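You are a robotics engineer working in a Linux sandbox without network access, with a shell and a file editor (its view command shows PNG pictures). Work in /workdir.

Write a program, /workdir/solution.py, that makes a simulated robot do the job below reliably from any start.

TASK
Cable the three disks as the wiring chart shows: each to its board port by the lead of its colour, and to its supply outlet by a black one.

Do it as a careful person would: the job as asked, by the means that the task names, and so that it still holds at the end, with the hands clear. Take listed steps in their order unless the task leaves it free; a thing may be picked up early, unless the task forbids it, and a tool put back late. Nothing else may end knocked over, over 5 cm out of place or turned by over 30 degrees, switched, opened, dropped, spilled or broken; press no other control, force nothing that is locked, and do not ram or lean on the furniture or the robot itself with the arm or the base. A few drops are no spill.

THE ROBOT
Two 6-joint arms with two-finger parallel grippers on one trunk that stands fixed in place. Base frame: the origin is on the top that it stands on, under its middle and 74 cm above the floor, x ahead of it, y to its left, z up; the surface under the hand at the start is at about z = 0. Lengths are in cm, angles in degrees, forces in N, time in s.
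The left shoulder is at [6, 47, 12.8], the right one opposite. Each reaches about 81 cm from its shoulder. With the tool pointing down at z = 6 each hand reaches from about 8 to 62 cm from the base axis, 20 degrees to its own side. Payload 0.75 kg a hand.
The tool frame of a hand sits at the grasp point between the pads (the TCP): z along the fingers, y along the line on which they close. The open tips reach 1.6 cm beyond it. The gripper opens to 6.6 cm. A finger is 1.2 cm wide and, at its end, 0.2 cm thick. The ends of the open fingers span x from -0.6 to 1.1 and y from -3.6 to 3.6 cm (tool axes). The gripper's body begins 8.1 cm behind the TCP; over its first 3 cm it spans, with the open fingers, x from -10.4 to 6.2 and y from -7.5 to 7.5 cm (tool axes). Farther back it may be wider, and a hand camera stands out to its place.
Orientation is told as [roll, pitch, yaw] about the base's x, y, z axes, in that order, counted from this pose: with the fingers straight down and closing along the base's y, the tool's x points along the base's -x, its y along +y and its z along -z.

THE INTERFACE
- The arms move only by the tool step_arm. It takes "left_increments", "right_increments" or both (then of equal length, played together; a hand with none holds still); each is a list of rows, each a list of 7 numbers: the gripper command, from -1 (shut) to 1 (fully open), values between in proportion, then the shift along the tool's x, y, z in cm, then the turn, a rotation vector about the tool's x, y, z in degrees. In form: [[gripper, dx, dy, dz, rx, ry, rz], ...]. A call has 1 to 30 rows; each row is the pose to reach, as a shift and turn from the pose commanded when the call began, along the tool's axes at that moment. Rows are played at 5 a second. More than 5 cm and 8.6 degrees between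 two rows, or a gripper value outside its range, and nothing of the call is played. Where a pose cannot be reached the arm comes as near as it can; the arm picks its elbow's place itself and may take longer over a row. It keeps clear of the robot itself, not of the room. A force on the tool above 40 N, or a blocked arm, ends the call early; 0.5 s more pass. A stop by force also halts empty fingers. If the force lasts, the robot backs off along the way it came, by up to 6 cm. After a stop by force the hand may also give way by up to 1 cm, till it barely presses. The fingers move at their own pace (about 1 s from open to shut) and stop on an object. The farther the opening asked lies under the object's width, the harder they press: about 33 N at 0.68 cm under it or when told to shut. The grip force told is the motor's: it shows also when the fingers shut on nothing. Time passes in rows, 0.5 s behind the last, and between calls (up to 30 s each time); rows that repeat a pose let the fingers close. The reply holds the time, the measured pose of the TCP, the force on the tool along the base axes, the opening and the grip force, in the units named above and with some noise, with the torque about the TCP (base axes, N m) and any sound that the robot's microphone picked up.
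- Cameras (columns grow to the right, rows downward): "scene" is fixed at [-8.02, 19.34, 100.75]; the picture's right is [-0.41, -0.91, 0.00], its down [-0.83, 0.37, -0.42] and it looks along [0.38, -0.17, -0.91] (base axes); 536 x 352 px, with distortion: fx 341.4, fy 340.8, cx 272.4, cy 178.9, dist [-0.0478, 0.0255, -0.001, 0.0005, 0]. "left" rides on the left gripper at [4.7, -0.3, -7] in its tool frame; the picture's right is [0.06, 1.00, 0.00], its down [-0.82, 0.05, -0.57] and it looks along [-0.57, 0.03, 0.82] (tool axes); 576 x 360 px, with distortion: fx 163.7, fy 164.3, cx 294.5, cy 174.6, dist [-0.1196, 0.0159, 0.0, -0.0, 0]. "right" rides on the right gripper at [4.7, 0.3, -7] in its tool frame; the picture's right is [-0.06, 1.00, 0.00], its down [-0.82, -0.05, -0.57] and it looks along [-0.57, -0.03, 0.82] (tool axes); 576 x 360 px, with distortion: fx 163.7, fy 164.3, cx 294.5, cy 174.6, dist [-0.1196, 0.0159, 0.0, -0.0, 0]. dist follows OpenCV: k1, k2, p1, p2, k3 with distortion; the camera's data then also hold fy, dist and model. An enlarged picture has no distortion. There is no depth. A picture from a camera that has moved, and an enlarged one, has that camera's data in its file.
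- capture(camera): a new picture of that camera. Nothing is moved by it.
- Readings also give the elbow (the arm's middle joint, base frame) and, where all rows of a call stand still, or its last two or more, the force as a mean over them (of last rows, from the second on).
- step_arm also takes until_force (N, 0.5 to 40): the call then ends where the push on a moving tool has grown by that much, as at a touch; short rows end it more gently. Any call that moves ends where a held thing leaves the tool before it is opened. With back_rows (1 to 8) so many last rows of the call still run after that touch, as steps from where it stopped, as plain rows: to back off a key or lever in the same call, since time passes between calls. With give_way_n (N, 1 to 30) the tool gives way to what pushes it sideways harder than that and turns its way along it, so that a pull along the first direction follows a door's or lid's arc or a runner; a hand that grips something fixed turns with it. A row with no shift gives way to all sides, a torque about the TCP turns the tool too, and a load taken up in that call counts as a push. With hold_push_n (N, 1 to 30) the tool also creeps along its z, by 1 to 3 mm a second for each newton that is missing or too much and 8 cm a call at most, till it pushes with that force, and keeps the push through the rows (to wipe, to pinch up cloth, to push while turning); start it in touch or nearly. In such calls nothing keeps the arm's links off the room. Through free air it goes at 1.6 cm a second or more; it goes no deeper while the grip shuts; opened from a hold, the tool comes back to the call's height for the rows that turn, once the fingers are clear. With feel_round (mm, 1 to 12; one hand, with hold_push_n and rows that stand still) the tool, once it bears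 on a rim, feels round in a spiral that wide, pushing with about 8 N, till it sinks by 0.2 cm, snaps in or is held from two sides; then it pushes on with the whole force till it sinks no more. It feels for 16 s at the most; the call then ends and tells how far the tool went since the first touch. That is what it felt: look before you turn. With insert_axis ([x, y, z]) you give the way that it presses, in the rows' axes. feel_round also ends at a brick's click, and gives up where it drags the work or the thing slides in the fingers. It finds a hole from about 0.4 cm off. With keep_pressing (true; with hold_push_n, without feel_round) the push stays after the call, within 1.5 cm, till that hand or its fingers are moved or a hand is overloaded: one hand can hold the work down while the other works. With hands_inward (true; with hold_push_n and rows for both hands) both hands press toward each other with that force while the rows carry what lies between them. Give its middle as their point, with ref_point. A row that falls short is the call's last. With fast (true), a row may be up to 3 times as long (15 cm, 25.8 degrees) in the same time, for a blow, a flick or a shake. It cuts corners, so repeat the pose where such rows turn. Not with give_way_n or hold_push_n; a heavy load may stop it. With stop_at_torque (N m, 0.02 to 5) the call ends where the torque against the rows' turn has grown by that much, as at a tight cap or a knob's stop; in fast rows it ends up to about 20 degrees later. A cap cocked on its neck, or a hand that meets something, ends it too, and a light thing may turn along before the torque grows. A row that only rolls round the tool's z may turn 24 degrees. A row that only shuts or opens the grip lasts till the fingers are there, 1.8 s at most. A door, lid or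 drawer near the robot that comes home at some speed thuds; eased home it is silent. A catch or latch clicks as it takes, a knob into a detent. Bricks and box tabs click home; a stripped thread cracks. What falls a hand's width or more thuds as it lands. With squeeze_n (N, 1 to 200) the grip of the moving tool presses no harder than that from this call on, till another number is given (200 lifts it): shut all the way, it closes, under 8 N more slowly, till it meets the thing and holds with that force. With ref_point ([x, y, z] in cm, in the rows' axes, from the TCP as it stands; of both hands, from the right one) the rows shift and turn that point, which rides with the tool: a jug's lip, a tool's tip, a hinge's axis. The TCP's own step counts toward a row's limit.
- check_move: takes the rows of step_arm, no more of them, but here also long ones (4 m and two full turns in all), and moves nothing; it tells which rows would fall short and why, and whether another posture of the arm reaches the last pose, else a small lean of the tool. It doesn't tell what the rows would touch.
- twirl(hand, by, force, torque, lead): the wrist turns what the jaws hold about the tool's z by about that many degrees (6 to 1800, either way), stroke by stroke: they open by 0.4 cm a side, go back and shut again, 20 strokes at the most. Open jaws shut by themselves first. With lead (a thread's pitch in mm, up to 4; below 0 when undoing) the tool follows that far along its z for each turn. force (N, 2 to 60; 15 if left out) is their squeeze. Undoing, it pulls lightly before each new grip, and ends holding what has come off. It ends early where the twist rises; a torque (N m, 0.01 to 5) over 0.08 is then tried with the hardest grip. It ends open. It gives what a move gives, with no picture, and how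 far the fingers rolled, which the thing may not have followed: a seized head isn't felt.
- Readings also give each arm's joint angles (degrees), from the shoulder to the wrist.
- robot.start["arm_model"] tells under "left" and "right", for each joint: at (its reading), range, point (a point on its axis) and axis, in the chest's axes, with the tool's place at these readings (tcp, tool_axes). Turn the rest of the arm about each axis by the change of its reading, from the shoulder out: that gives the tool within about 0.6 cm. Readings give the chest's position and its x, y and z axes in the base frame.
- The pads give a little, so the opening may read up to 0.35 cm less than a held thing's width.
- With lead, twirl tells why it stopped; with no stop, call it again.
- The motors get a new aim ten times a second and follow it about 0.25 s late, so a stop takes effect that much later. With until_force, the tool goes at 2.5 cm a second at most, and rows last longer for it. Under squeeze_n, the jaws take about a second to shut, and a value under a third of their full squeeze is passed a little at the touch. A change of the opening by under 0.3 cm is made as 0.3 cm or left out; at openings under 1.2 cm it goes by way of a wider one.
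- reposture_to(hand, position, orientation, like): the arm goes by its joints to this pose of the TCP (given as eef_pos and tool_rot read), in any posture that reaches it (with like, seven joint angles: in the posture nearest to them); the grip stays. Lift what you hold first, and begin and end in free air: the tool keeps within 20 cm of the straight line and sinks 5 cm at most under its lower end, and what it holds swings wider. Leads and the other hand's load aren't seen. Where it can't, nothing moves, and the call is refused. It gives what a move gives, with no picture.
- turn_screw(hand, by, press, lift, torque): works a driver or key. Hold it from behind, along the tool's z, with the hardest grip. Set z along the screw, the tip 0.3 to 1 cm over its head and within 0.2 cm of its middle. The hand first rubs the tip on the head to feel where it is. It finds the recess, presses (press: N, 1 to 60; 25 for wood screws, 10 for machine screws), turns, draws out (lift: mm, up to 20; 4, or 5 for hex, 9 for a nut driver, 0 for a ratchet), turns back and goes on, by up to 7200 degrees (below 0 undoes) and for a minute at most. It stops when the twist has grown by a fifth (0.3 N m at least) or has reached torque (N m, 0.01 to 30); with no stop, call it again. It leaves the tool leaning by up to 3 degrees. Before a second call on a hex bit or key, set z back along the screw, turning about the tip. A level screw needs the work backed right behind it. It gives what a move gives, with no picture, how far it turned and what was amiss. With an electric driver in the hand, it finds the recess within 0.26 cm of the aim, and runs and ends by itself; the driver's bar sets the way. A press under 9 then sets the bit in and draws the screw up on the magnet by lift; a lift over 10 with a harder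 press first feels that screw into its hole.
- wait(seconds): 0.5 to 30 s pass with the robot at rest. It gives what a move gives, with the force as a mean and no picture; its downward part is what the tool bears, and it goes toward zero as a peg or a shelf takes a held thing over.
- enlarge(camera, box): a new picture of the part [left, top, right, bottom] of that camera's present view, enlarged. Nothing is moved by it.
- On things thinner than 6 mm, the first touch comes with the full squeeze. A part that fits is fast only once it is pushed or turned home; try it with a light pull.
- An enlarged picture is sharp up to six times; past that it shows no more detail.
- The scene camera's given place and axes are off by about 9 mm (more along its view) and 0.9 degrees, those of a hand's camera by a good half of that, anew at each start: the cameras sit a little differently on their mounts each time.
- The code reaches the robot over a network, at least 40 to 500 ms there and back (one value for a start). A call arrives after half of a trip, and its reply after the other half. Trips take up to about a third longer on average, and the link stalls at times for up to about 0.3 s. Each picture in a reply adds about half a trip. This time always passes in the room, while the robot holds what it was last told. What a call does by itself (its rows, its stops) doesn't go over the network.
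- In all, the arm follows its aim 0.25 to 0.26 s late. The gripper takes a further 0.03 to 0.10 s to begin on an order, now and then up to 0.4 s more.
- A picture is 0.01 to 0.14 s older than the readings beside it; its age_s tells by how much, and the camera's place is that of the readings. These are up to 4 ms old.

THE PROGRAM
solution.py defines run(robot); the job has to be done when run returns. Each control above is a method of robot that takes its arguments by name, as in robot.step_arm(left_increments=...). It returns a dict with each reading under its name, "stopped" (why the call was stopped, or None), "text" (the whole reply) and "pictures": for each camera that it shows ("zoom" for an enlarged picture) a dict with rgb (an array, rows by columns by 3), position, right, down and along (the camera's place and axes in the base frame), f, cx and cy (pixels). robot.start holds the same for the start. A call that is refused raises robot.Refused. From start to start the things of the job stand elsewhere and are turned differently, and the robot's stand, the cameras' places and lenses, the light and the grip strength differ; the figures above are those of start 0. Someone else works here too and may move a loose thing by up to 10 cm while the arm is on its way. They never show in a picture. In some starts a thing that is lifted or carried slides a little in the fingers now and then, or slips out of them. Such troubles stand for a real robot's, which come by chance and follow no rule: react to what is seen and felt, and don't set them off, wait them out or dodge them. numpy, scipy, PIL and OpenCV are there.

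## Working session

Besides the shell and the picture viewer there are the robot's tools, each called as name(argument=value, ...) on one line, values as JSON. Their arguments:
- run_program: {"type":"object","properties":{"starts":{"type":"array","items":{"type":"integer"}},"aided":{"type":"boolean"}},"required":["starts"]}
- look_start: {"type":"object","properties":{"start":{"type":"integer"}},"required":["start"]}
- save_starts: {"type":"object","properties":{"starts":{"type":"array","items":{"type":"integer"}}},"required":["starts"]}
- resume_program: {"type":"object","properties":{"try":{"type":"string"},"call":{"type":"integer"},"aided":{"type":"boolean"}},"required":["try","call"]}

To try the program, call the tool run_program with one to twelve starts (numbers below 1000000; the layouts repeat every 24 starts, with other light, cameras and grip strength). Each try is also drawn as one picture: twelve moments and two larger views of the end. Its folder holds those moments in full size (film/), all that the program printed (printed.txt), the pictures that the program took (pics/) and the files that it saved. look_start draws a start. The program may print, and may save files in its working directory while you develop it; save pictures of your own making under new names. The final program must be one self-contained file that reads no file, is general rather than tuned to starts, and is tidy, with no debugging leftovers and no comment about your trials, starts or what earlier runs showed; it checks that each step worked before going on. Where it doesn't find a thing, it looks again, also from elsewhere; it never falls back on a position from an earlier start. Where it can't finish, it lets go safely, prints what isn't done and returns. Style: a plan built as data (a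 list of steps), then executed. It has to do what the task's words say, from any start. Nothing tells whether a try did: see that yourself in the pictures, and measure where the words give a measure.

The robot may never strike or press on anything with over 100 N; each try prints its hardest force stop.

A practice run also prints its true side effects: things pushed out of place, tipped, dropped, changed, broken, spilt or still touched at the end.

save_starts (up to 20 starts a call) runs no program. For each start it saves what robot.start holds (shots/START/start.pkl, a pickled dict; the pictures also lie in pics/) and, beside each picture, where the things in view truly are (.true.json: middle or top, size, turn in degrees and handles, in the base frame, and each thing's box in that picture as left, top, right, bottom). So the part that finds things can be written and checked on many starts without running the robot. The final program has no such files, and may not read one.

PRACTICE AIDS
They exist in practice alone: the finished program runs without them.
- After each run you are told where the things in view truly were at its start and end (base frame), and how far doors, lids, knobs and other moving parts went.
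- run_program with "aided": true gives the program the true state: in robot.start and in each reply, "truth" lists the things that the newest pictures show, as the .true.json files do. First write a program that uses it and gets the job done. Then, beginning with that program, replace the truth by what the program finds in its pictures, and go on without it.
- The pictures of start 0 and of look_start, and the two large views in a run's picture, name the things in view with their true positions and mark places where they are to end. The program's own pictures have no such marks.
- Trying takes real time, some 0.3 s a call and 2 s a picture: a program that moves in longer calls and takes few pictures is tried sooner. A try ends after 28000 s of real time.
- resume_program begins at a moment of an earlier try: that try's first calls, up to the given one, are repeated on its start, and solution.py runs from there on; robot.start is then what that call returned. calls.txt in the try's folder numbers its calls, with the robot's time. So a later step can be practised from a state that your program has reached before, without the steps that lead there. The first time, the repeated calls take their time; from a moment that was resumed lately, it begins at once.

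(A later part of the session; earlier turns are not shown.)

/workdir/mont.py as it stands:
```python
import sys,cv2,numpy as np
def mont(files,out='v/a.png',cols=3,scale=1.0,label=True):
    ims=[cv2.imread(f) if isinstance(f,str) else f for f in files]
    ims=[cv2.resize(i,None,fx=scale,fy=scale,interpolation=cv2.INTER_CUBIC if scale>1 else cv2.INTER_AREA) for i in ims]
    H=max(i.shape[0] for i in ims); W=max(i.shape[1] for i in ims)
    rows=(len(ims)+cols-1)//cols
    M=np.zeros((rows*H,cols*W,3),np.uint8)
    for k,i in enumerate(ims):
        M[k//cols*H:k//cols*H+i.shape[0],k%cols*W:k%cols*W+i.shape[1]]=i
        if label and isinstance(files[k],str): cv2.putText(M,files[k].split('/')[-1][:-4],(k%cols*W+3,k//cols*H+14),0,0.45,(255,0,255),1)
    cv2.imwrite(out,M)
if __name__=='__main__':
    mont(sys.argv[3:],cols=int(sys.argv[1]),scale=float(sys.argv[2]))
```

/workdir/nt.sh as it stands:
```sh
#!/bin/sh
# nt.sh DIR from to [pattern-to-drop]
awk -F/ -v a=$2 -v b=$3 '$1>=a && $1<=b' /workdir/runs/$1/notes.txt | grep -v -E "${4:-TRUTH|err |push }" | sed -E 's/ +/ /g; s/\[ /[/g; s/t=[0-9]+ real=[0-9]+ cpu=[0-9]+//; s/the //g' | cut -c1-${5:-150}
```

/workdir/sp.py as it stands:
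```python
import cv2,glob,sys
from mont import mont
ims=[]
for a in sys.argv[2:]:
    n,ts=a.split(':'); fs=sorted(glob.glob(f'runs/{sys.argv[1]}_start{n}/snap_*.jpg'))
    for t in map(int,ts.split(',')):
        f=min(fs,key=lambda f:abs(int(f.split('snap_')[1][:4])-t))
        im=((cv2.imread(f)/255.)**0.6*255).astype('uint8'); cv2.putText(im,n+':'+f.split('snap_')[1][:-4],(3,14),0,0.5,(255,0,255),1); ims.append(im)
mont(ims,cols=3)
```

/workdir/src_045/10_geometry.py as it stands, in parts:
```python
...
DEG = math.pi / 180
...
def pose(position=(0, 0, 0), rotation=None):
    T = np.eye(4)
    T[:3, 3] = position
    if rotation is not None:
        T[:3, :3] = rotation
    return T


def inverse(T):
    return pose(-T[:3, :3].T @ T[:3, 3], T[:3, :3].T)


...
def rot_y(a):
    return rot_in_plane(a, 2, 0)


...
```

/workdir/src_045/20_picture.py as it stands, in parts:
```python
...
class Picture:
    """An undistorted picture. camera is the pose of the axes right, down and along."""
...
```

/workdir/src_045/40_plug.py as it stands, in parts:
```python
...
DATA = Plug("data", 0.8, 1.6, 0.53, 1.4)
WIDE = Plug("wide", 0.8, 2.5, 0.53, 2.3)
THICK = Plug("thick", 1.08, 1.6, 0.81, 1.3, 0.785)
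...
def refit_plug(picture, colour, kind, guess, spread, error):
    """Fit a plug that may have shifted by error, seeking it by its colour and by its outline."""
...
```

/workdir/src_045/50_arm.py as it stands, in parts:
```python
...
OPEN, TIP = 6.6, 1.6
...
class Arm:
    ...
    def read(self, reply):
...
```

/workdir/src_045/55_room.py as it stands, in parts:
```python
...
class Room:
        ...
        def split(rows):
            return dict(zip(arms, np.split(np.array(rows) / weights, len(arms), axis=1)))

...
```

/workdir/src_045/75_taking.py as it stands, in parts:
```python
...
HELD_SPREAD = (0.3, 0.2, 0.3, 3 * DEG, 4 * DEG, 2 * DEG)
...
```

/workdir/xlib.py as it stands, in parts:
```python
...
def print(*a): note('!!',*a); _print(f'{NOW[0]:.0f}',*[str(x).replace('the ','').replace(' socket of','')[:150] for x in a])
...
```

View /workdir/runs/045_start481/film.png

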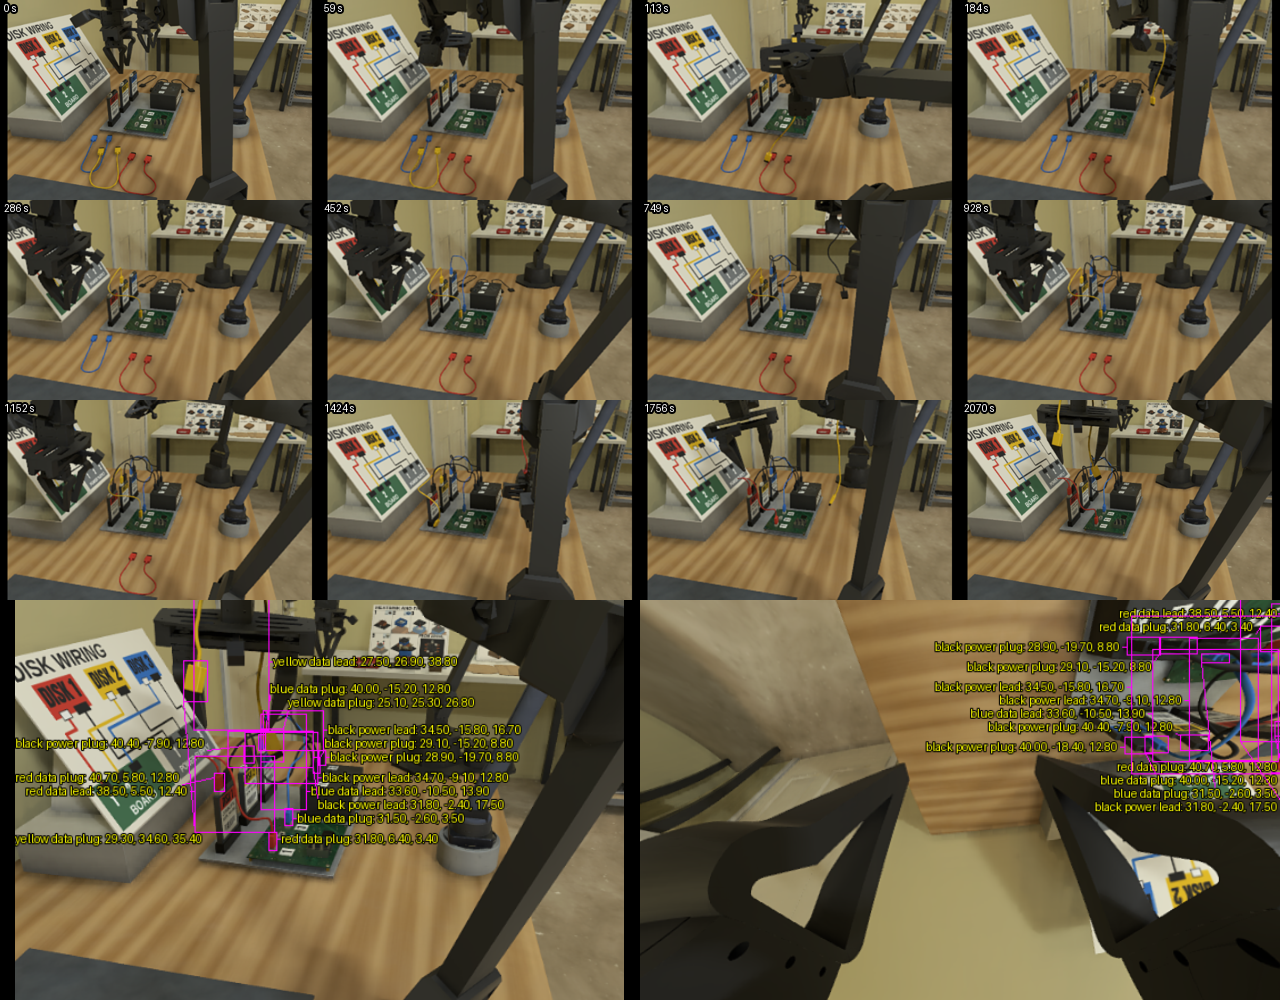

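```bash
cd /workdir && ./nt.sh 045_start481 1230 1355 "TRUTH|err |close in|stage" 130; ./nt.sh 045_start481 1790 1850 "TRUTH|err |close in|ASTRAY" 150; python3 sp.py 045 481:1237,1312,1352,1797,1824,1848
```

```text
1235/567/124 at grasp [0.04 -0.05 -0.01 0.38 0.21 0.18] [0.6 -9. -2.4]
1237/569/125 hold 1.48 0.99 [0.04 0.01 -0.06 -0.16 0.14 -0.25] [-0.3 -0. -1.91]
1237/570/125 PLUG_IN left data socket of disk 1 125 
1261/575/125 above [('held', array([8.89, 12.3 , 30.25])), ('held', array([12.89, -2.7 , 29.25]))]
1261/576/125 tray 0.75 0.03
1265/578/126 hold 1.48 1.0 [-0.03 0.02 0. -0.48 -0.59 0.11] [0.02 -0.01 -2.11]
1265/579/127 socket 0.86 [-0.04 0.06 -0.17 0.05 -0.28 0.1 ]
1265/579/127 spot (0, 0)
1271/582/127 push 4 [-0.08 -0.29 -0.93 0.72 -0.68 0.47] [0.9 -3.8 11. ]
1274/583/127 slide [-0.03 -0.17 -0.92 0.82 -0.88 0.63] [4.7 -16.5 8.9]
1275/584/127 slide [0.06 0.01 -0.93 0.77 -0.99 0.55] [4. -16.5 8.4]
1277/585/127 push 13 [0.07 0.04 -0.78 0.87 -0.77 0.6 ] [5.1 -13.7 11.8]
1278/586/127 push 21 [0.61 -0.26 -0.63 1.03 -0.23 0.91] [0.4 -8.6 17.6]
1280/587/127 push 28 [0.6 -0.25 -0.62 0.97 -0.24 1.03] [1.9 -16. 25.7]
1281/588/127 pull 8 [0.55 0.25 -0.67 -0.07 0.11 0.42] [-3.3 2.7 -3.2]
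1282/589/127 pull 16 [0.02 0.5 -1.06 -0.38 -0.66 0.18] [-0.7 1.5 -7.8]
1283/591/128 hold 1.48 1.0 [-0.09 -0.01 -0.03 0.14 -1.77 0.33] [0.05 -0. -2.08]
1283/592/129 socket 0.91 [-0.04 0.06 -0.16 0.03 -0.26 0.13]
1283/592/129 spot (-0.1, 0)
1295/598/129 push 4 [-0.14 -0.5 -0.97 0.96 -0.8 0.8 ] [3.5 -10.8 13.2]
1298/599/129 slide [0.14 -0.08 -0.8 0.67 -0.65 0.79] [4.7 -18.3 9.1]
1299/600/129 slide [0.13 -0.08 -0.84 0.74 -0.64 0.86] [4.1 -18. 8.8]
1301/601/129 slide [0.06 -0.04 -0.86 0.8 -0.63 0.83] [2.8 -16.9 7.7]
1302/602/129 push 13 [0.12 -0.04 -0.83 0.91 -0.42 1.18] [3.9 -18.4 14.5]
1304/603/129 push 21 [0.25 -0.03 -0.75 0.97 -0.41 1.05] [3.4 -15.7 20.4]
1305/604/129 push 28 [0.27 -0.02 -0.58 1.01 -0.21 1.12] [4.1 -18.3 27.8]
1306/605/129 push 34 [0.33 -0. -0.53 0.85 -0.03 1.28] [1.8 -15.4 31.3]
1308/606/129 push 40 [1.59 0.39 2.9 -1.4 3.96 0.3 ] [-0.9 -11.6 14.5]
1311/607/129 pull 8 [0.81 0.31 -1.57 -1.59 2.64 0.27] [-4.2 -4.4 -15.4]
1312/609/130 hold 1.48 0.59 [-1.98 0. -2.38 0.1 -89.62 -1.04] [0.32 0.02 -2.03]
1312/609/130 !! red lead from data socket of disk 1 to board port 1: plug has slid in fingers
1315/612/131 hold 1.48 0.98 [-0.12 0.01 0.44 0.32 1.31 0.09] [0.5 -0. -2.46]
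1315/613/132 hold 1.48 1.0 [-0. -0.01 0. 0.11 0.21 -0.28] [-0.29 0. -1.92]
1315/614/132 tray 0.75 0.04
1315/614/132 LET_GO left data socket of disk 1 132 
1325/615/132 !! heard: pop let_go
1335/617/132 straighten [1.22 1.45 -23.91] [-0.64 -0.76 0.01] [0.32 0.4 0.86]
1336/618/132 straight [1.3 -0.6 5.6] [0.8 2.6 -6. ]
1352/624/132 TAKE left data socket of disk 1 132 
1796/800/176 at grasp [0.08 0.02 -0.07 -0.1 0.01 0.08] [7. -13.4 1.6]
1797/802/177 hold 1.48 0.97 [0.02 0. -0. 0.34 0.41 -0.03] [-0.21 -0.01 -1.92]
1797/803/177 PLUG_IN right data socket of disk 2 177 
1815/806/177 stage True [6.28 8.08 3.26 9. 6.12 7.88 7.55 3.62]
1817/807/177 stage True [8.85 11. 4.54 9. 4.79 9.21 8.93 6.56]
1820/808/177 stage True [6.76 11.91 1.97 9. 3.37 10.63 10.11 9.07]
1824/810/177 !! yellow lead from data socket of disk 2 to board port 2: stopped in row 6 (right hand): held thing left tool; commanded pose is now mea
1826/812/177 !! check_hold: right hand has no good hold of plug
1826/812/177 !! check_grip: right hand has no good hold of plug
1826/813/178 hold 1.48 0.99 [0.05 -0. -0.02 -0.29 -0.71 0.02] [-0.28 -0. -1.89]
1830/815/178 RESYNC right False [73. 19. 58. 132. -87. -112.] [0. -0. -0. -0. -0. -0.]
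1841/819/178 tray 0.79 0.08
1841/819/178 TAKE right data socket of disk 2 178 
1841/819/178 RESYNC left False [25. 16. 87. 48. 64. -87.] [0. 0. -0. -0. -0. 0.]
1848/821/178 !! yellow lead from data socket of disk 2 to board port 2: stopped in row 21 (left hand): force on tool passed its limit at 108 N (readin
1849/824/179 hold 1.48 1.0 [0.01 0. -0. 0.08 0.12 -0.36] [-0.28 -0.01 -1.89]
```

View /workdir/v/a.png

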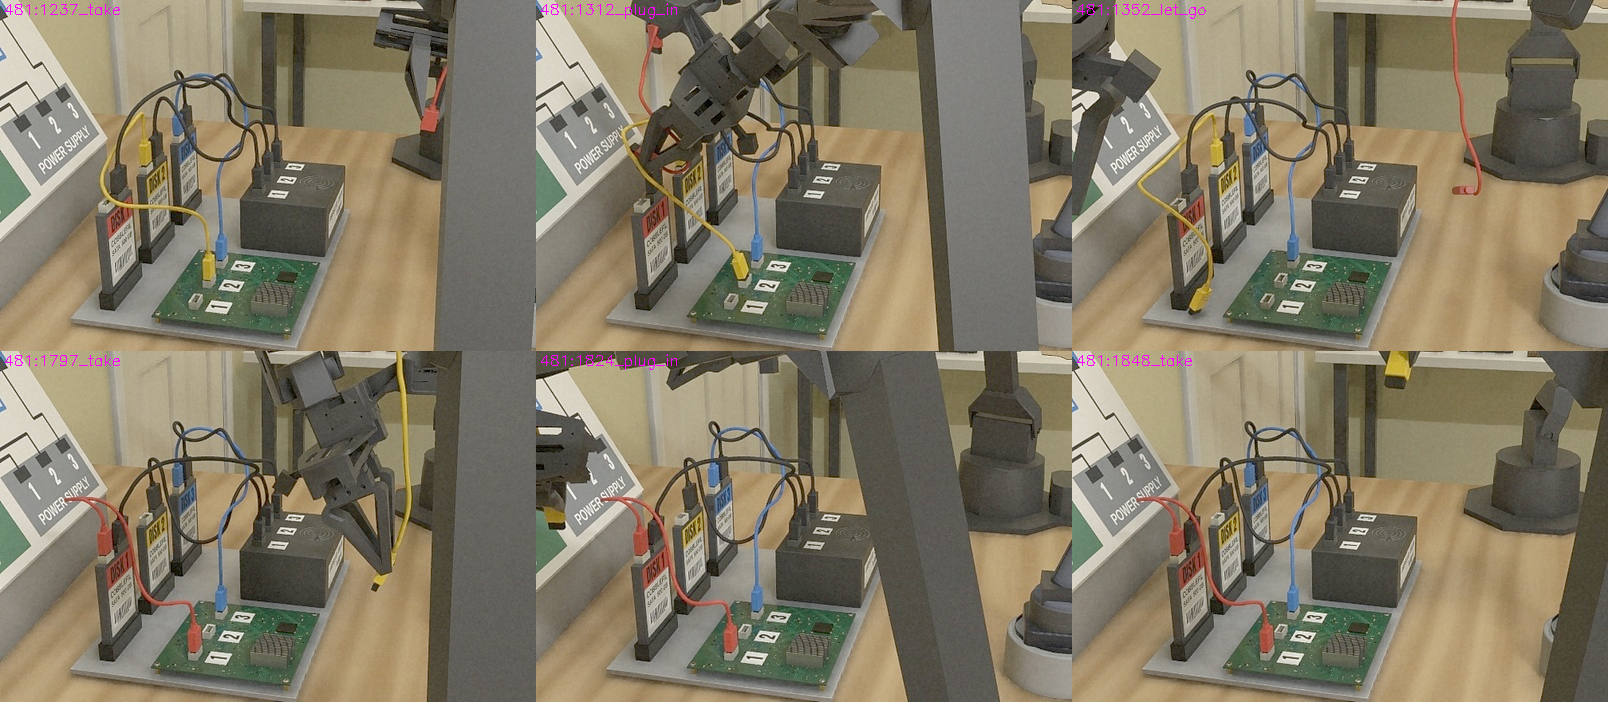

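```bash
cd /workdir && ./nt.sh 045_start484 280 660 "TRUTH|err |stage|ASTRAY|tray |RESYNC" 125 | sed 's/lead from.*: //' | head -75; ls runs/045_start484/snap* | tr '\n' ' ' | sed 's/runs.045_start484.snap_//g'
```

```text
290/129/38 SCAN  [('blud', 0.78, 0.06, 50.0, 21.0), ('blud', 0.75, 0.04, 45.0, 22.0)]
290/129/38 PICK left board port 3 38 
294/131/39 close in 1.0 [0.04 0.03 -0.02 -0.01 -0.4 0.52]
297/133/40 close in 0.97 [0. -0.02 0.02 0.08 -0.01 -0.3 ]
300/135/40 at grasp [-0. 0.08 0.01 -0.05 0.14 0.23] [-9.3 4.3 5.1]
301/137/41 hold 1.48 1.0 [-0.01 0. -0.04 -0.1 0.54 -0.17] [0.01 0. -2.14]
335/149/41 TAKE right data socket of disk 3 41 
344/151/41 meeting [19.8 -6. 17. ] -90.0 [68.44 3.33 83.41 108.21 22.56 74.24]
357/156/43 hanging 0.61 [1.13 -2.17 -2.29] [0.08 -0.01 -1. ] -2.18
362/158/44 close in 0.97 [-0.1 -0.1 0.19 0.61 0.63 3.17]
365/160/45 close in 0.98 [0.09 -0.06 -0.06 -0.01 0.59 0.12]
368/162/45 at grasp [-0.17 0.02 0.01 0.1 -0.13 0.01] [-4.2 -8.4 1.1]
370/164/46 hold 1.48 0.98 [0.03 -0. 0. -0.06 -0.09 0.32] [-0.47 0.01 -2.08]
370/165/46 PLUG_IN right data socket of disk 3 46 
396/172/46 above [('held', array([8.89, -8.7 , 30.25])), ('held', array([9.89, 9.3 , 25.25]))]
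400/175/47 hold 1.48 0.95 [-0.03 -0.01 0.01 0.13 0.11 -0.34] [-0.43 0.01 -2.09]
400/176/48 socket 0.93 [0.02 -0.12 -0.19 0.05 0.03 0.02]
400/176/48 spot (0, 0)
411/181/48 push 4 [-0.09 0.02 -0.57 0.14 -0.24 -0.18] [-0.8 2.3 10.8]
413/182/48 push 13 [-0.08 0.03 -0.35 0.21 -0.14 -0.2 ] [-0.4 -4. 13.6]
414/183/48 push 21 [-0.11 -0.01 -0.29 -0.11 -0.1 0.02] [3.8 5.4 24.3]
416/184/48 heard: snap plug_in
416/184/48 push 28 [-0.08 0.02 0.06 0.04 0.09 -0.12] [4.1 4.1 26.8]
435/191/48 PLUG_IN left board port 3 48 
444/193/48 above [('seated', array([8.87, -8.81, 17.43])), ('held', array([-0. , 3.7, 20.9]))]
449/196/49 hold 1.48 0.96 [0.39 -0. -0.2 0.02 17.82 -0.46] [0.24 0. -1.96]
449/197/50 socket 0.66 [0.03 0.08 -0.18 -0.06 0.49 -0.13]
449/197/50 spot (0, 0)
456/200/50 push 4 [-0.02 -0.14 -0.82 1.74 -0.17 -0.4 ] [-3.9 9.7 12.4]
458/201/50 push 13 [0.04 -0.14 -0.68 2.72 0.19 -0.8 ] [-2.6 5.7 20.3]
459/202/50 push 21 [0.03 -0.13 -0.69 2.72 0.19 -0.8 ] [-3.2 6. 27. ]
461/203/50 pull 8 [-0.03 -0.02 -0.86 0.84 0.14 -0.22] [-0.1 -0.7 -1.5]
462/205/51 hold 1.46 0.99 [-0.17 0.03 0. -0.47 0.75 -0.41] [0.44 -0.01 -1.96]
462/206/52 socket 0.6 [0. 0.07 -0.17 -0.1 0.41 -0.19]
462/206/52 spot (-0.1, 0)
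469/209/52 push 4 [-0.16 -0.21 -0.93 1.96 -0.38 -0.36] [-1.3 -1.4 12.3]
471/210/52 slide [-0.17 -0.23 -0.89 2.39 -0.41 -0.24] [5.6 -15. 5.9]
473/211/52 slide [0.06 0.08 -0.84 2.29 -0.21 -0.53] [6.6 -15. 3.7]
475/212/52 push 13 [0.16 0.15 -0.7 3.07 0.22 -0.78] [6.2 -16.4 9.4]
476/213/52 push 21 [0.17 0.16 -0.68 3.12 0.32 -0.79] [5.4 -11.5 16.1]
478/214/52 pull 8 [0.22 0.47 -0.98 0.83 -0.07 -0.55] [5.1 -12.9 -2.8]
479/216/53 hold 1.46 1.0 [0.06 -0.01 -0. 0.19 2.01 -0.16] [0.45 -0. -1.95]
479/217/54 socket 0.59 [0. 0.06 -0.2 -0.13 0.4 -0.22]
479/217/54 spot (0, 0.9)
492/223/54 push 4 [-0.1 0.58 -1.21 2.47 -0.55 -0.31] [-4.5 11.1 22.3]
495/224/54 slide [0.02 0.53 -1.07 2.97 0.03 -1.5 ] [-6.3 23.7 22.3]
496/225/54 slide [-0.04 0.4 -1.08 3.03 -0.07 -1.61] [-6.5 24.8 23. ]
498/226/54 slide [-0.08 0.15 -1.1 2.92 -0.14 -1.68] [-6.5 24.8 22.3]
500/227/54 slide [-0.11 0.07 -1.12 2.79 -0.03 -1.86] [-5.7 25. 23.4]
501/228/54 slide [-0.11 0.08 -1.12 2.79 -0.02 -1.86] [-4.7 23.8 21.7]
503/229/54 slide [-0.09 0.08 -1.11 2.82 -0.02 -2.07] [-2.9 26.2 23.3]
504/230/54 slide [-0.08 0.09 -1.12 2.82 -0.03 -2.16] [-2.9 23.8 21.5]
506/231/54 push 13 [0.01 0.14 -1.05 3.1 0.25 -2.61] [-2.5 22. 29. ]
507/232/54 !! press: stopped in row 4 (left hand): force on tool passed its limit at 40 N (readings are from after stop); com
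507/232/54 push 21 [0.14 0.1 -0.8 4.28 0.89 -3.12] [-0.2 3.9 1.1]
509/233/54 pull 8 [0.1 0.03 -1.47 4.5 0.79 -3.05] [2.1 -5.7 -6.5]
510/235/55 hold 1.46 0.96 [0.03 -0. -0. 0.27 0.79 -0.05] [0.45 -0.01 -1.94]
510/236/56 socket 0.59 [0.01 0.06 -0.19 -0.08 0.39 -0.17]
510/236/56 spot (0.1, 0)
523/242/56 push 4 [-0.05 -0.39 -1.39 2.54 -0.4 -0.05] [-7.1 12.4 28.5]
526/243/56 slide [-0.06 -0.45 -1.34 2.77 -0.21 0.11] [3.5 -14.4 15.7]
528/244/56 slide [-0.08 -0.45 -1.35 2.87 -0.32 0.29] [6.4 -19.9 15.3]
529/245/56 slide [0.02 -0.21 -1.31 2.96 -0.34 0.37] [6.7 -19.3 14.9]
531/246/56 slide [0.07 -0.02 -1.3 3.05 -0.36 0.55] [5.8 -20.3 15.1]
532/247/56 push 13 [0.15 -0.07 -1.06 4.34 0.41 0.33] [5.8 -19. 22.4]
534/248/56 push 21 [0.24 -0.11 -0.8 5.67 0.99 -0.09] [5.9 -15.6 28.6]
535/249/56 push 28 [0.3 -0.1 -0.7 6.12 1.29 -0.37] [3.4 -11.3 35.1]
536/250/56 !! press: stopped in row 2 (left hand): force on tool passed its limit at 48 N (readings are from after stop); com
536/250/56 push 34 [0.32 -0.11 -0.67 6.12 1.29 -0.37] [-0.8 4.3 0.8]
538/251/56 pull 8 [0.29 -0.18 -1.43 6.56 1.23 -0.23] [1.4 -7.2 -8.6]
539/253/57 hold 1.46 1.0 [0.01 -0. -0. -0.01 0.12 -0.05] [0.44 -0.01 -1.94]
539/254/58 socket 0.6 [0.01 0.09 -0.19 -0.1 0.38 -0.22]
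539/254/58 spot (-0.35, 0.6)
550/259/58 !! blue left arm hasn't followed
552/262/59 hold 1.46 0.99 [0.02 -0. 0. 0.03 0.55 0.02] [0.44 -0. -1.93]
0149_pick.jpg 0186_take.jpg 0247_plug_in.jpg 0284_plug_in.jpg 0335_pick.jpg 0370_take.jpg 0435_plug_in.jpg 0550_plug_in.jpg 0560_plug_in.jpg 0580_hand_over.jpg 0621_unplug.jpg 0654_unplug.jpg 0686_unplug.jpg 0719_unplug.jpg 0752_unplug.jpg 0784_unplug.jpg 0854_pick.jpg 0891_hand_over.jpg 0924_take.jpg 1097_plug_in.jpg 1277_plug_in.jpg 1437_plug_in.jpg 1624_plug_in.jpg 1640_plug_in.jpg 1733_pick.jpg 1745_hand_over.jpg 1792_hand_over.jpg 1833_take.jpg 1882_plug_in.jpg 1924_hand_over.jpg 1962_plug_in.jpg 2025_drag.jpg 2064_pick.jpg 2123_pick.jpg 2200_drag.jpg 2260_pick.jpg 2316_pick.jpg 2351_drag.jpg 
```

```bash
cd /workdir && ./nt.sh 045_start498 700 965 "TRUTH|err |stage|ASTRAY|tray |RESYNC|push|spot|socket " 125 | sed 's/lead from.*: //' | head -60; ls runs/045_start498/snap* | tr '\n' ' ' | sed 's/runs.045_start498.snap_//g'
```

```text
700/324/75 close in 0.92 [-0.13 0.01 0.01 0.13 1.14 0.04]
703/326/75 at grasp [0.12 0.05 -0.01 -0.36 0.28 0.2 ] [-6.1 -3.5 4.1]
704/328/76 hold 1.48 0.75 [-0.06 0. -0.08 -0.07 1.32 0.13] [0.05 0. -2.04]
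734/340/76 HAND_OVER left supply outlet 2 76 
734/341/77 hold 1.48 0.92 [0.01 0. -0. -0.32 1.07 -0.13] [0.08 0.01 -2.03]
742/343/78 hold 1.48 0.96 [-0.01 -0. 0. 0.69 -1.93 1.02] [0.02 -0.01 -2.04]
742/343/78 handing [12.22 -2.2 37.92] [-0.36 0.76 0.54] [59.04 -11.8 100.83 69.37 58.36 101.92]
756/346/79 close in 0.79 [-0.44 -0.26 0.02 -0.58 1.69 -0.33]
758/348/80 close in 0.78 [-0.02 0.03 0.1 0.07 -0.14 -0.11]
761/350/80 at grasp [0.05 -0.15 0.06 0.24 0.07 0.21] [1.2 3. 0.8]
762/351/80 against giver [-0.4 -0.3 0.12 -0.34 1.58 -0.38] 1.48
773/355/81 hold 1.48 0.92 [-0.06 0. -0. -0.5 -0.56 0.38] [0.03 0.01 -1.35]
783/358/81 meeting [12.92 0. 17. ] -90.0 [72.78 -13.81 71.73 17.36 64.08 -16.76]
794/363/83 hanging 0.63 [3.15 -1.2 1.39] [0.23 0.04 -0.97] 19.04
800/365/84 close in 0.88 [-0.03 -0.04 0.03 0.18 -0.1 -1.01]
802/367/85 close in 0.88 [0.06 0.05 -0.06 0.42 -0.24 0.42]
805/369/85 at grasp [-0.16 -0.09 -0.04 0.27 0.12 -0.22] [-0.2 -3.5 2.6]
806/371/86 hold 2.38 0.9 [-0.11 0.02 0.02 -0.42 0.77 0.16] [-0.38 -0. -2.28]
818/376/86 above [('held', array([8.89, -1.4 , 30.25])), ('pinched', array([9.89, 16.6 , 25.25]))]
822/379/87 hold 2.38 0.99 [-0.01 0.01 0. -0.17 0.19 -0.42] [-0.37 -0.01 -2.28]
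838/389/88 heard: snap plug_in
857/396/88 HAND_OVER right supply outlet 2 88 
857/397/89 hold 1.48 0.97 [-0.01 -0. -0.01 0.13 -0.1 -0.42] [0.04 0.01 -1.34]
868/400/90 hold 1.48 0.81 [0.31 0. -0.28 -0.2 49.27 -0.62] [0.62 0.01 -0.9 ]
868/400/90 handing [27.56 3.96 25.89] [-0.01 0.51 0.86] [48.02 -6.26 110.63 67.5 40.37 97.69]
881/403/91 close in 0.33 [0.05 -0.4 0.2 0.69 0.48 -0.14]
884/405/92 close in 0.38 [-0.39 0.39 0.47 -0.03 -2.2 0.1 ]
887/407/92 at grasp [-0.05 -0.09 -0.04 0.51 -0.22 0. ] [-7.1 -12.3 -0.3]
888/408/92 against giver [-0.09 0.19 0.02 0.31 0.04 0.12] 0.28
890/411/93 hold 1.48 0.93 [-0. -0. 0.01 -0.22 -0.03 0.25] [0.62 0.01 -0.92]
903/416/93 HAND_OVER right supply outlet 2 93 
903/417/94 hold 1.48 0.95 [-0. -0. -0.01 0.01 0.07 0.15] [0.63 0.01 -0.91]
909/419/95 hold 1.48 0.94 [0. -0. 0. -0.04 -0.14 0.01] [0.62 0.01 -0.92]
909/419/95 handing [27.51 3.71 26.13] [-0. 0.82 0.57] [45.33 -2.52 124.61 117.79 51.72 48.81]
917/422/96 close in 0.42 [0.4 -0.29 -0.14 1.67 1.08 -0.74]
920/424/97 close in 0.41 [0.12 -0.12 0.02 0.83 -1.32 0.05]
923/426/97 at grasp [0.07 0.01 -0.02 -0.09 -0.15 -0.14] [-6.4 -12.3 -2. ]
924/427/97 against giver [0.03 0.05 0.03 0.12 0.02 0.03] 1.22
926/430/98 hold 1.48 0.94 [-0. -0. 0.02 0.03 -0.03 0.16] [0.63 0.01 -0.94]
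938/435/98 HAND_OVER right supply outlet 2 98 
938/436/99 hold 1.48 0.95 [0.01 0. -0.04 -0.21 0.02 0.02] [0.62 0.01 -0.9 ]
944/438/100 hold 1.48 0.95 [-0. -0. 0.01 -0.16 0.03 -0.08] [0.62 0.02 -0.91]
944/438/100 handing [26.81 3.86 20.77] [0.35 0.73 0.58] [37.86 15.48 111.29 97.25 78.38 52.59]
956/441/101 close in 0.48 [-0.44 0.52 0.44 -0.88 -4.33 -0.8 ]
959/443/102 close in 0.34 [0.18 0.18 0.53 1.36 -1.42 0.13]
962/445/102 at grasp [-0.1 -0.09 -0.07 0.03 -0.16 0.13] [-5.7 -10.8 -0.2]
963/446/102 against giver [0.07 0.01 -0.1 0.12 0. 0.08] 0.26
965/449/103 hold 1.48 0.93 [-0. 0. 0.01 0.18 -0. 0.18] [0.62 0.01 -0.93]
0137_pick.jpg 0168_take.jpg 0226_plug_in.jpg 0266_plug_in.jpg 0314_pick.jpg 0344_take.jpg 0407_plug_in.jpg 0444_plug_in.jpg 0495_pick.jpg 0539_hand_over.jpg 0570_take.jpg 0620_plug_in.jpg 0659_hand_over.jpg 0688_plug_in.jpg 0734_pick.jpg 0773_hand_over.jpg 0806_take.jpg 0857_plug_in.jpg 0888_hand_over.jpg 0924_hand_over.jpg 0963_hand_over.jpg 1007_hand_over.jpg 1052_hand_over.jpg 1095_hand_over.jpg 1137_hand_over.jpg 1164_let_go.jpg 1191_unplug.jpg 1228_hand_over.jpg 1258_take.jpg 1304_take.jpg 1384_pick.jpg 1412_take.jpg 1476_plug_in.jpg 1515_plug_in.jpg 1570_pick.jpg 1602_take.jpg 1647_plug_in.jpg 1687_plug_in.jpg 1783_pick.jpg 1870_drag.jpg 1986_pick.jpg 2022_hand_over.jpg 2077_take.jpg 2109_take.jpg 2234_pick.jpg 2239_hand_over.jpg 2302_hand_over.jpg 2363_take.jpg 
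```

```bash
cd /workdir && python3 sp.py 045 484:435,550,580,621,1097 498:857; cp v/a.png v/b.png; cat pv.py | head -20; python3 pv.py 045 484:48,49,57 498:88,89,90
```

```text
from dev import *
import os
# pv.py run start:id,id start:id ...   (id = LOG count as in notes, i.e. 1-based)
ims=[]; K={'data':DATA,'wide':WIDE,'thick':THICK}; sc=float(os.environ.get("SC",0.7))
for a in sys.argv[2:]:
    n,ids=a.split(':'); o=pickle.load(open(f'runs/{sys.argv[1]}_start{n}/log.pkl','rb'))
    for i in map(int,ids.split(',')):
        e=o['log'][i-1]; e['data']['rgb']=cv2.imdecode(e['data']['png'],1); p=Picture(e['data'],e['camera'])
        items=([(K[e['kind']],inverse(p.camera)@e['place'])] if 'kind' in e else [])+([(TRAY,inverse(p.camera)@e['tray'])] if 'tray' in e else [])
        ims.append(lab(cv2.resize(overlay(p,items,1.0,0.6),None,fx=sc,fy=sc,interpolation=cv2.INTER_AREA),f"{n}:{i} {e['tag']} {e['side'][0]}"))
mont(ims,cols=int(os.environ.get("COLS",4)))
```

View /workdir/v/b.png

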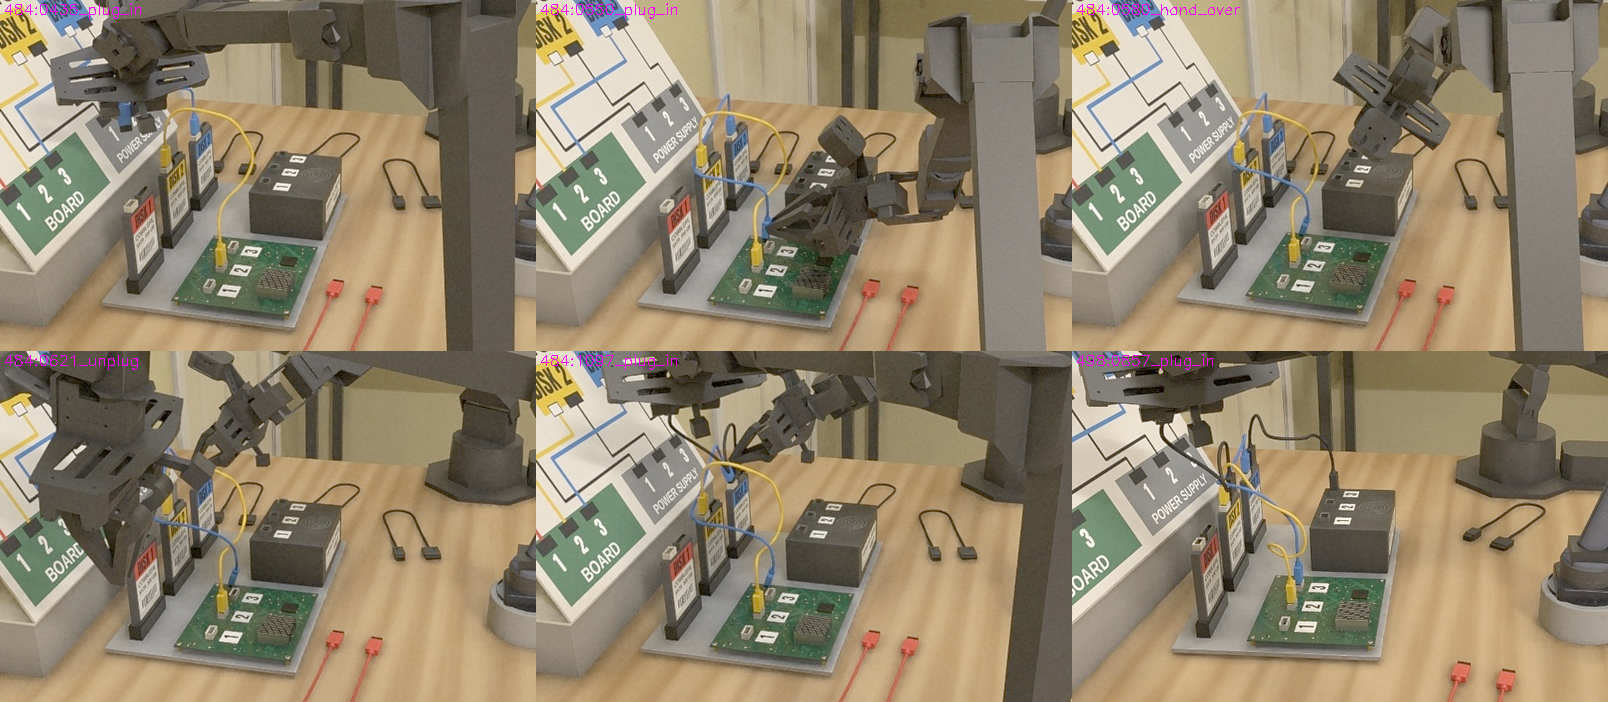

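View /workdir/v/a.png

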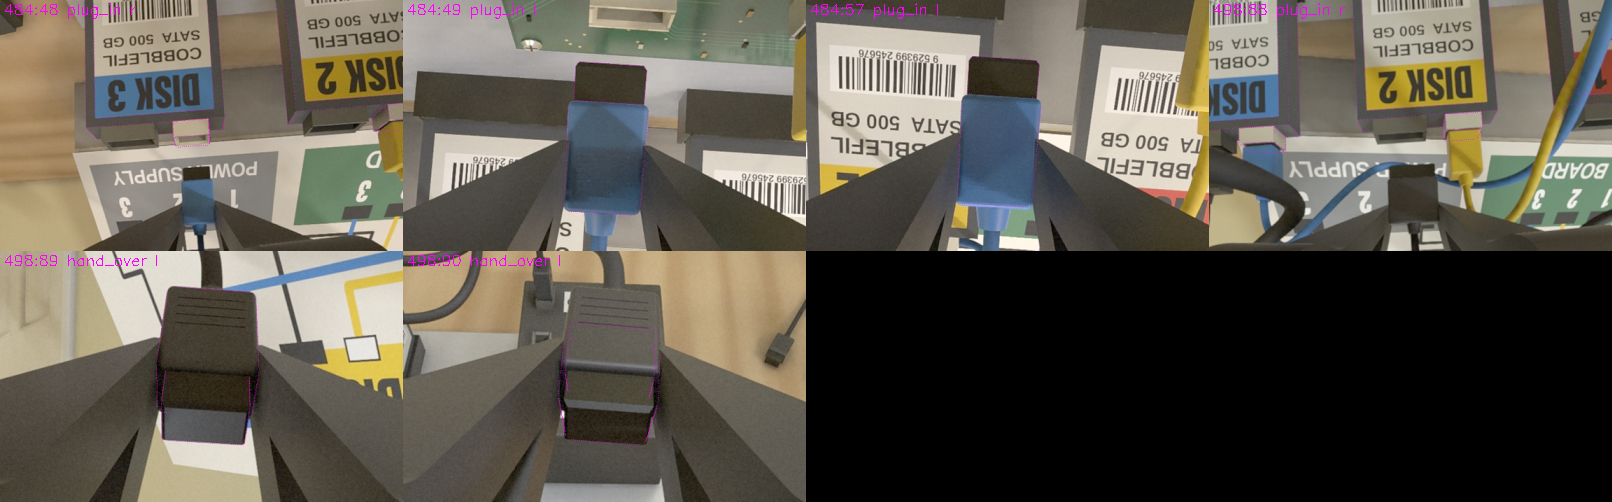

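```bash
cd /workdir && cat > t77.py <<'E'
import cv2,glob,re,numpy as np
from mont import mont
ims=[]
for run in sorted(glob.glob('runs/04[45]_start*')):
    N=open(run+'/notes.txt').read().split('\n')
    i=[i for i,l in enumerate(N) if 'PLUG_IN' in l and 'board port 3' in l][0]; t=int(N[i].split('/')[0])
    w=[l for l in N[:i] if 'above' in l][-1].split('array')[2]; sw=[l for l in N[i:] if ' hold ' in l][0]
    sw=re.findall(r'\[([^\]]*)\]',sw)[0].split()[4]
    f=[f for f in sorted(glob.glob(run+'/snap_*.jpg')) if int(f.split('snap_')[1][:4])>t+5][0]
    im=((cv2.imread(f)/255.)**0.6*255).astype('uint8')[40:320,70:380]; im=cv2.resize(im,None,fx=.8,fy=.8,interpolation=cv2.INTER_AREA)
    cv2.putText(im,run[-3:]+' '+','.join(str(round(float(x))) for x in re.findall(r'-?[\d.]+',w))+' '+sw,(3,14),0,0.5,(255,0,255),1); ims.append(im)
mont(ims,cols=6)
E
python3 t77.py; cat > t78.py <<'E'
from dev import *
K={'data':DATA,'wide':WIDE,'thick':THICK}
for run in sorted(glob.glob('runs/04[045]_start*')+glob.glob('runs/037_start*')):
    try: o=pickle.load(open(run+'/log.pkl','rb'))
    except Exception: continue
    for l in open(run+'/notes.txt'):
        if ' hold ' in l and '!!' not in l:
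            d=[float(x) for x in re.findall(r'\[([^\]]*)\]',l)[0].split()]
            if abs(d[4])<22: continue
            i=int(l.split()[0].split('/')[2]); e=o['log'][i-1]; e['data']['rgb']=cv2.imdecode(e['data']['png'],1); p=Picture(e['data'],e['camera'])
            p.covered=np.unpackbits(e['covered'])[:p.covered.size].reshape(p.covered.shape)
            pivot=e['hand']@pose((0,0,TIP-0.3)); g=pivot@pose(rotation=rot_y(75*DEG))@inverse(pivot)@e['guess']
            pl,sh=refit_plug(p,e['colour'],K[e['kind']],g,HELD_SPREAD,0.9); q=inverse(e['hand'])@g
            print(run[5:],i,e['tag'],e['colour'],e['kind'],'slant',round(math.degrees(math.atan2(q[0,2],q[2,2]))),'first',round(sh,2),'final',l.split()[3],'swivel',d[4])
E
OMP_NUM_THREADS=1 python3 t78.py
```

```text
040_start240 137 plug_in red data slant 69 first 0.23 final 0.25 swivel 48.93
040_start242 84 plug_in black wide slant 49 first 0.59 final 0.66 swivel 24.31
040_start261 132 plug_in black thick slant 50 first 0.55 final 0.58 swivel -52.77
044_start365 63 hand_over blue data slant 62 first 0.28 final 0.85 swivel -77.35
044_start365 66 hand_over blue data slant -165 first 0.62 final 0.78 swivel 28.99
044_start365 74 plug_in blue data slant 43 first 0.45 final 0.48 swivel -87.04
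045_start481 130 plug_in red data slant 47 first 0.47 final 0.59 swivel -89.62
045_start488 112 plug_in black thick slant 45 first 0.58 final 0.59 swivel -75.32
045_start488 120 hand_over black thick slant -19 first 0.69 final 0.78 swivel 61.8
045_start498 90 hand_over black thick slant -164 first 0.65 final 0.81 swivel 49.27
```

View /workdir/v/a.png

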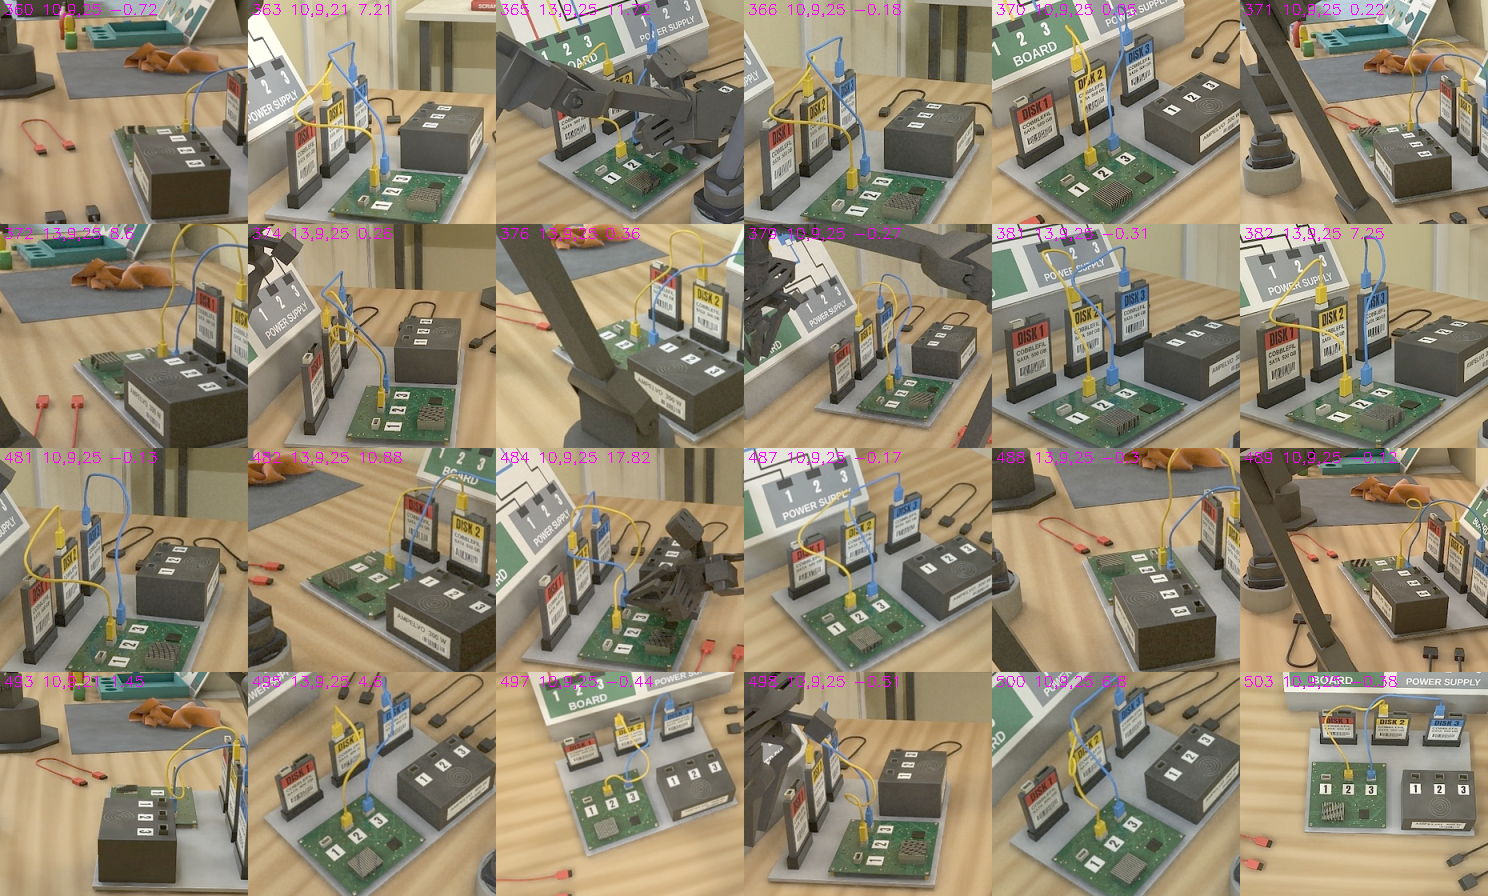

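```bash
cd /workdir && cat > t79.py <<'E'
import glob,re,collections
import numpy as np
A=[]
for run in sorted(glob.glob('runs/04[045]_start*')+glob.glob('runs/037_start*')):
    cur=None;name=''
    for l in open(run+'/notes.txt'):
        if 'PLUG_IN' in l: name=' '.join(l.split()[2:-4]).replace('the ','').replace(' socket of','')
        if ' spot ' in l: cur=dict(run=run[5:],name=name,spot=l.split('spot')[1].strip(),d={},ok=False); A.append(cur)
        if cur and 'heard: snap' in l: cur['ok']=True
        if cur and ' push ' in l: cur['d'][int(l.split()[2])]=float(re.findall(r'\[([^\]]*)\]',l)[0].split()[2])
ok=[a for a in A if a['ok']]; print(len(A),len(ok))
for f in (4,13,21,28): print(f,np.sort([a['d'][f] for a in ok if f in a['d']])[:10])
for a in A:
    if a['d'].get(13,0)<-0.7 and '484' not in a['run']: print(a['run'][-3:],a['name'],a['spot'],list(a['d'].values()),a['ok'])
print(collections.Counter((a['spot'],a['ok']) for a in A if '484' not in a['run']))
E
python3 t79.py; sed -n 1,40p src/30_tray.py; grep -n "NOSE\b.*=\|class Kind" -A3 src/40_plug.py | head -30; grep -n "def attempt" -B6 -A12 src/10_geometry.py
```

```text
658 562
4 [-0.95 -0.92 -0.91 -0.88 -0.87 -0.81 -0.78 -0.74 -0.72 -0.72]
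13 [-0.81 -0.79 -0.79 -0.76 -0.75 -0.57 -0.54 -0.54 -0.52 -0.52]
21 [-0.6  -0.53 -0.51 -0.48 -0.48 -0.48 -0.45 -0.44 -0.43 -0.43]
28 [-0.5  -0.43 -0.34 -0.33 -0.32 -0.3  -0.3  -0.28 -0.28 -0.27]
128 left power disk 1 (0, 0) [-0.95, -0.76, -0.48] True
133 right power disk 3 (0, 0) [-0.81, -0.75, -0.6, -0.43] True
135 left power disk 1 (-0.1, 0) [-0.94, -0.92] False
135 left power disk 1 (0, 0.9) [-0.95, -0.8, -0.78] False
140 right power disk 3 (0, 0) [-0.92, -0.81, -0.48] True
245 left data disk 1 (0, 0) [-0.95, -0.81, -0.77] False
249 right power disk 3 (0, 0) [-0.73, -0.72] False
249 right power disk 3 (-0.1, 0) [-1.0, -1.02] False
249 right supply outlet 1 (0, 0) [-0.89, -0.89] False
255 left power disk 2 (0, 0) [-0.87, -0.79, -0.43] True
256 right power disk 2 (0, 0) [-0.74, -0.87] False
263 right data disk 2 (0, 0) [-0.91, -0.79, -0.48] True
263 left power disk 2 (0, 0) [-0.95, -0.75, -0.75] False
365 left data disk 1 (-0.1, 0) [-0.73, -0.82] False
481 left data disk 1 (0, 0) [-0.93, -0.78, -0.63, -0.62] False
481 left data disk 1 (-0.1, 0) [-0.97, -0.83, -0.75, -0.58, -0.53, 2.9] False
Counter({('(0, 0)', True): 537, ('(0, 0)', False): 26, ('(-0.1, 0)', False): 12, ('(-0.1, 0)', True): 11, ('(0, 0.9)', False): 7, ('(0.1, 0)', False): 5, ('(0, 0.9)', True): 4, ('(-0.35, 0.6)', False): 3, ('(0.1, 0)', True): 2, ('(-0.35, 0.6)', True): 2, ('(0.35, 0.6)', False): 1, ('(0, -0.08)', False): 1, ('(-0.35, -0.3)', True): 1})
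# ---------------------------------------------------------------- the tray

# Tray frame: origin on the table under the row of board ports, x toward the disks, y to the left.
PLATE = (-11.06, 11.83, -16.47, 16.47, 0.0, 0.86)
BOARD = (-10.38, 3.58, 0.72, 15.70, 1.63, 1.79)
SUPPLY = (-10.35, -0.44, -15.67, -2.23, 0.86, 7.10)
HEAT_SINK = (-9.39, -5.8, 9.07, 13.0, 1.79, 3.24)
PORT_Y = (12.7, 8.2, 3.7)
OUTLET_Y = (-4.51, -9.01, -13.51)
DISK_Y = (10.5, 0.0, -10.5)
DISK_X, DISK_TOP = 8.89, 11.15


def level_rectangle(x0, x1, y0, y1, z):
    return [(x0, y0, z), (x0, y1, z), (x1, y1, z), (x1, y0, z)]


def tray_shape():
    shape = Shape()
    for box in (PLATE, BOARD, SUPPLY):
        shape.add_box(box)
    shape.boxes.append(HEAT_SINK)
    for y in PORT_Y:
        shape.add_label(level_rectangle(-3.51, -1.27, y - 1.12, y + 1.12, BOARD[5]))
        shape.add_box((-0.43, 0.43, y - 0.9, y + 0.9, BOARD[5], 2.65))
    for y in OUTLET_Y:
        shape.add_label(level_rectangle(-5.41, -3.37, y - 1.01, y + 1.01, SUPPLY[5]))
        shape.boxes.append((-2.63, -1.47, y - 0.9, y + 0.9, SUPPLY[5], 7.96))
    for y in DISK_Y:
        shape.add_label([(8.41, y + side * 3.02, z) for side, z in ((-1, 3.14), (1, 3.14), (1, 10.71), (-1, 10.71))])
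        shape.add_box((8.42, 9.36, y - 3.5, y + 3.5, 2.72, DISK_TOP))
        shape.add_box((8.13, 9.65, y - 3.8, y + 3.8, PLATE[5], 2.72))
        shape.add_box((8.46, 9.32, y + 0.9, y + 2.7, DISK_TOP, 11.99))
        shape.boxes.append((8.46, 9.32, y - 2.75, y - 0.05, DISK_TOP, 11.99))
    return shape


TRAY, TRAY_REACHES = tray_shape(), (9, 7, 5, 4, 3, 2, 2)


3:NOSE, LENGTH, RADIUS, BEVEL = 0.745, 3.0, 0.08, 0.075
4-# Colours as the logarithms of red over green and of green over blue.
5-HUES = {"table": (0.23, 0.40), "black": (0.02, 0.05), "red": (0.85, 0.17),
6-        "yellow": (0.19, 1.05), "blue": (-0.55, -0.44), "green": (-0.4, 0.34)}
20-
21-
22-class Trouble(Exception):
23-    """A step did not work."""
24-
25-
26:def attempt(action, *arguments):
27-    """Tells whether an action went through without trouble."""
28-    try:
29-        action(*arguments)
30-    except Trouble as trouble:
31-        print(f"{action.__name__}: {trouble}")
32-        return False
33-    return True
34-
35-
36-# ---------------------------------------------------------------- geometry
37-
38-def unit(v):
```

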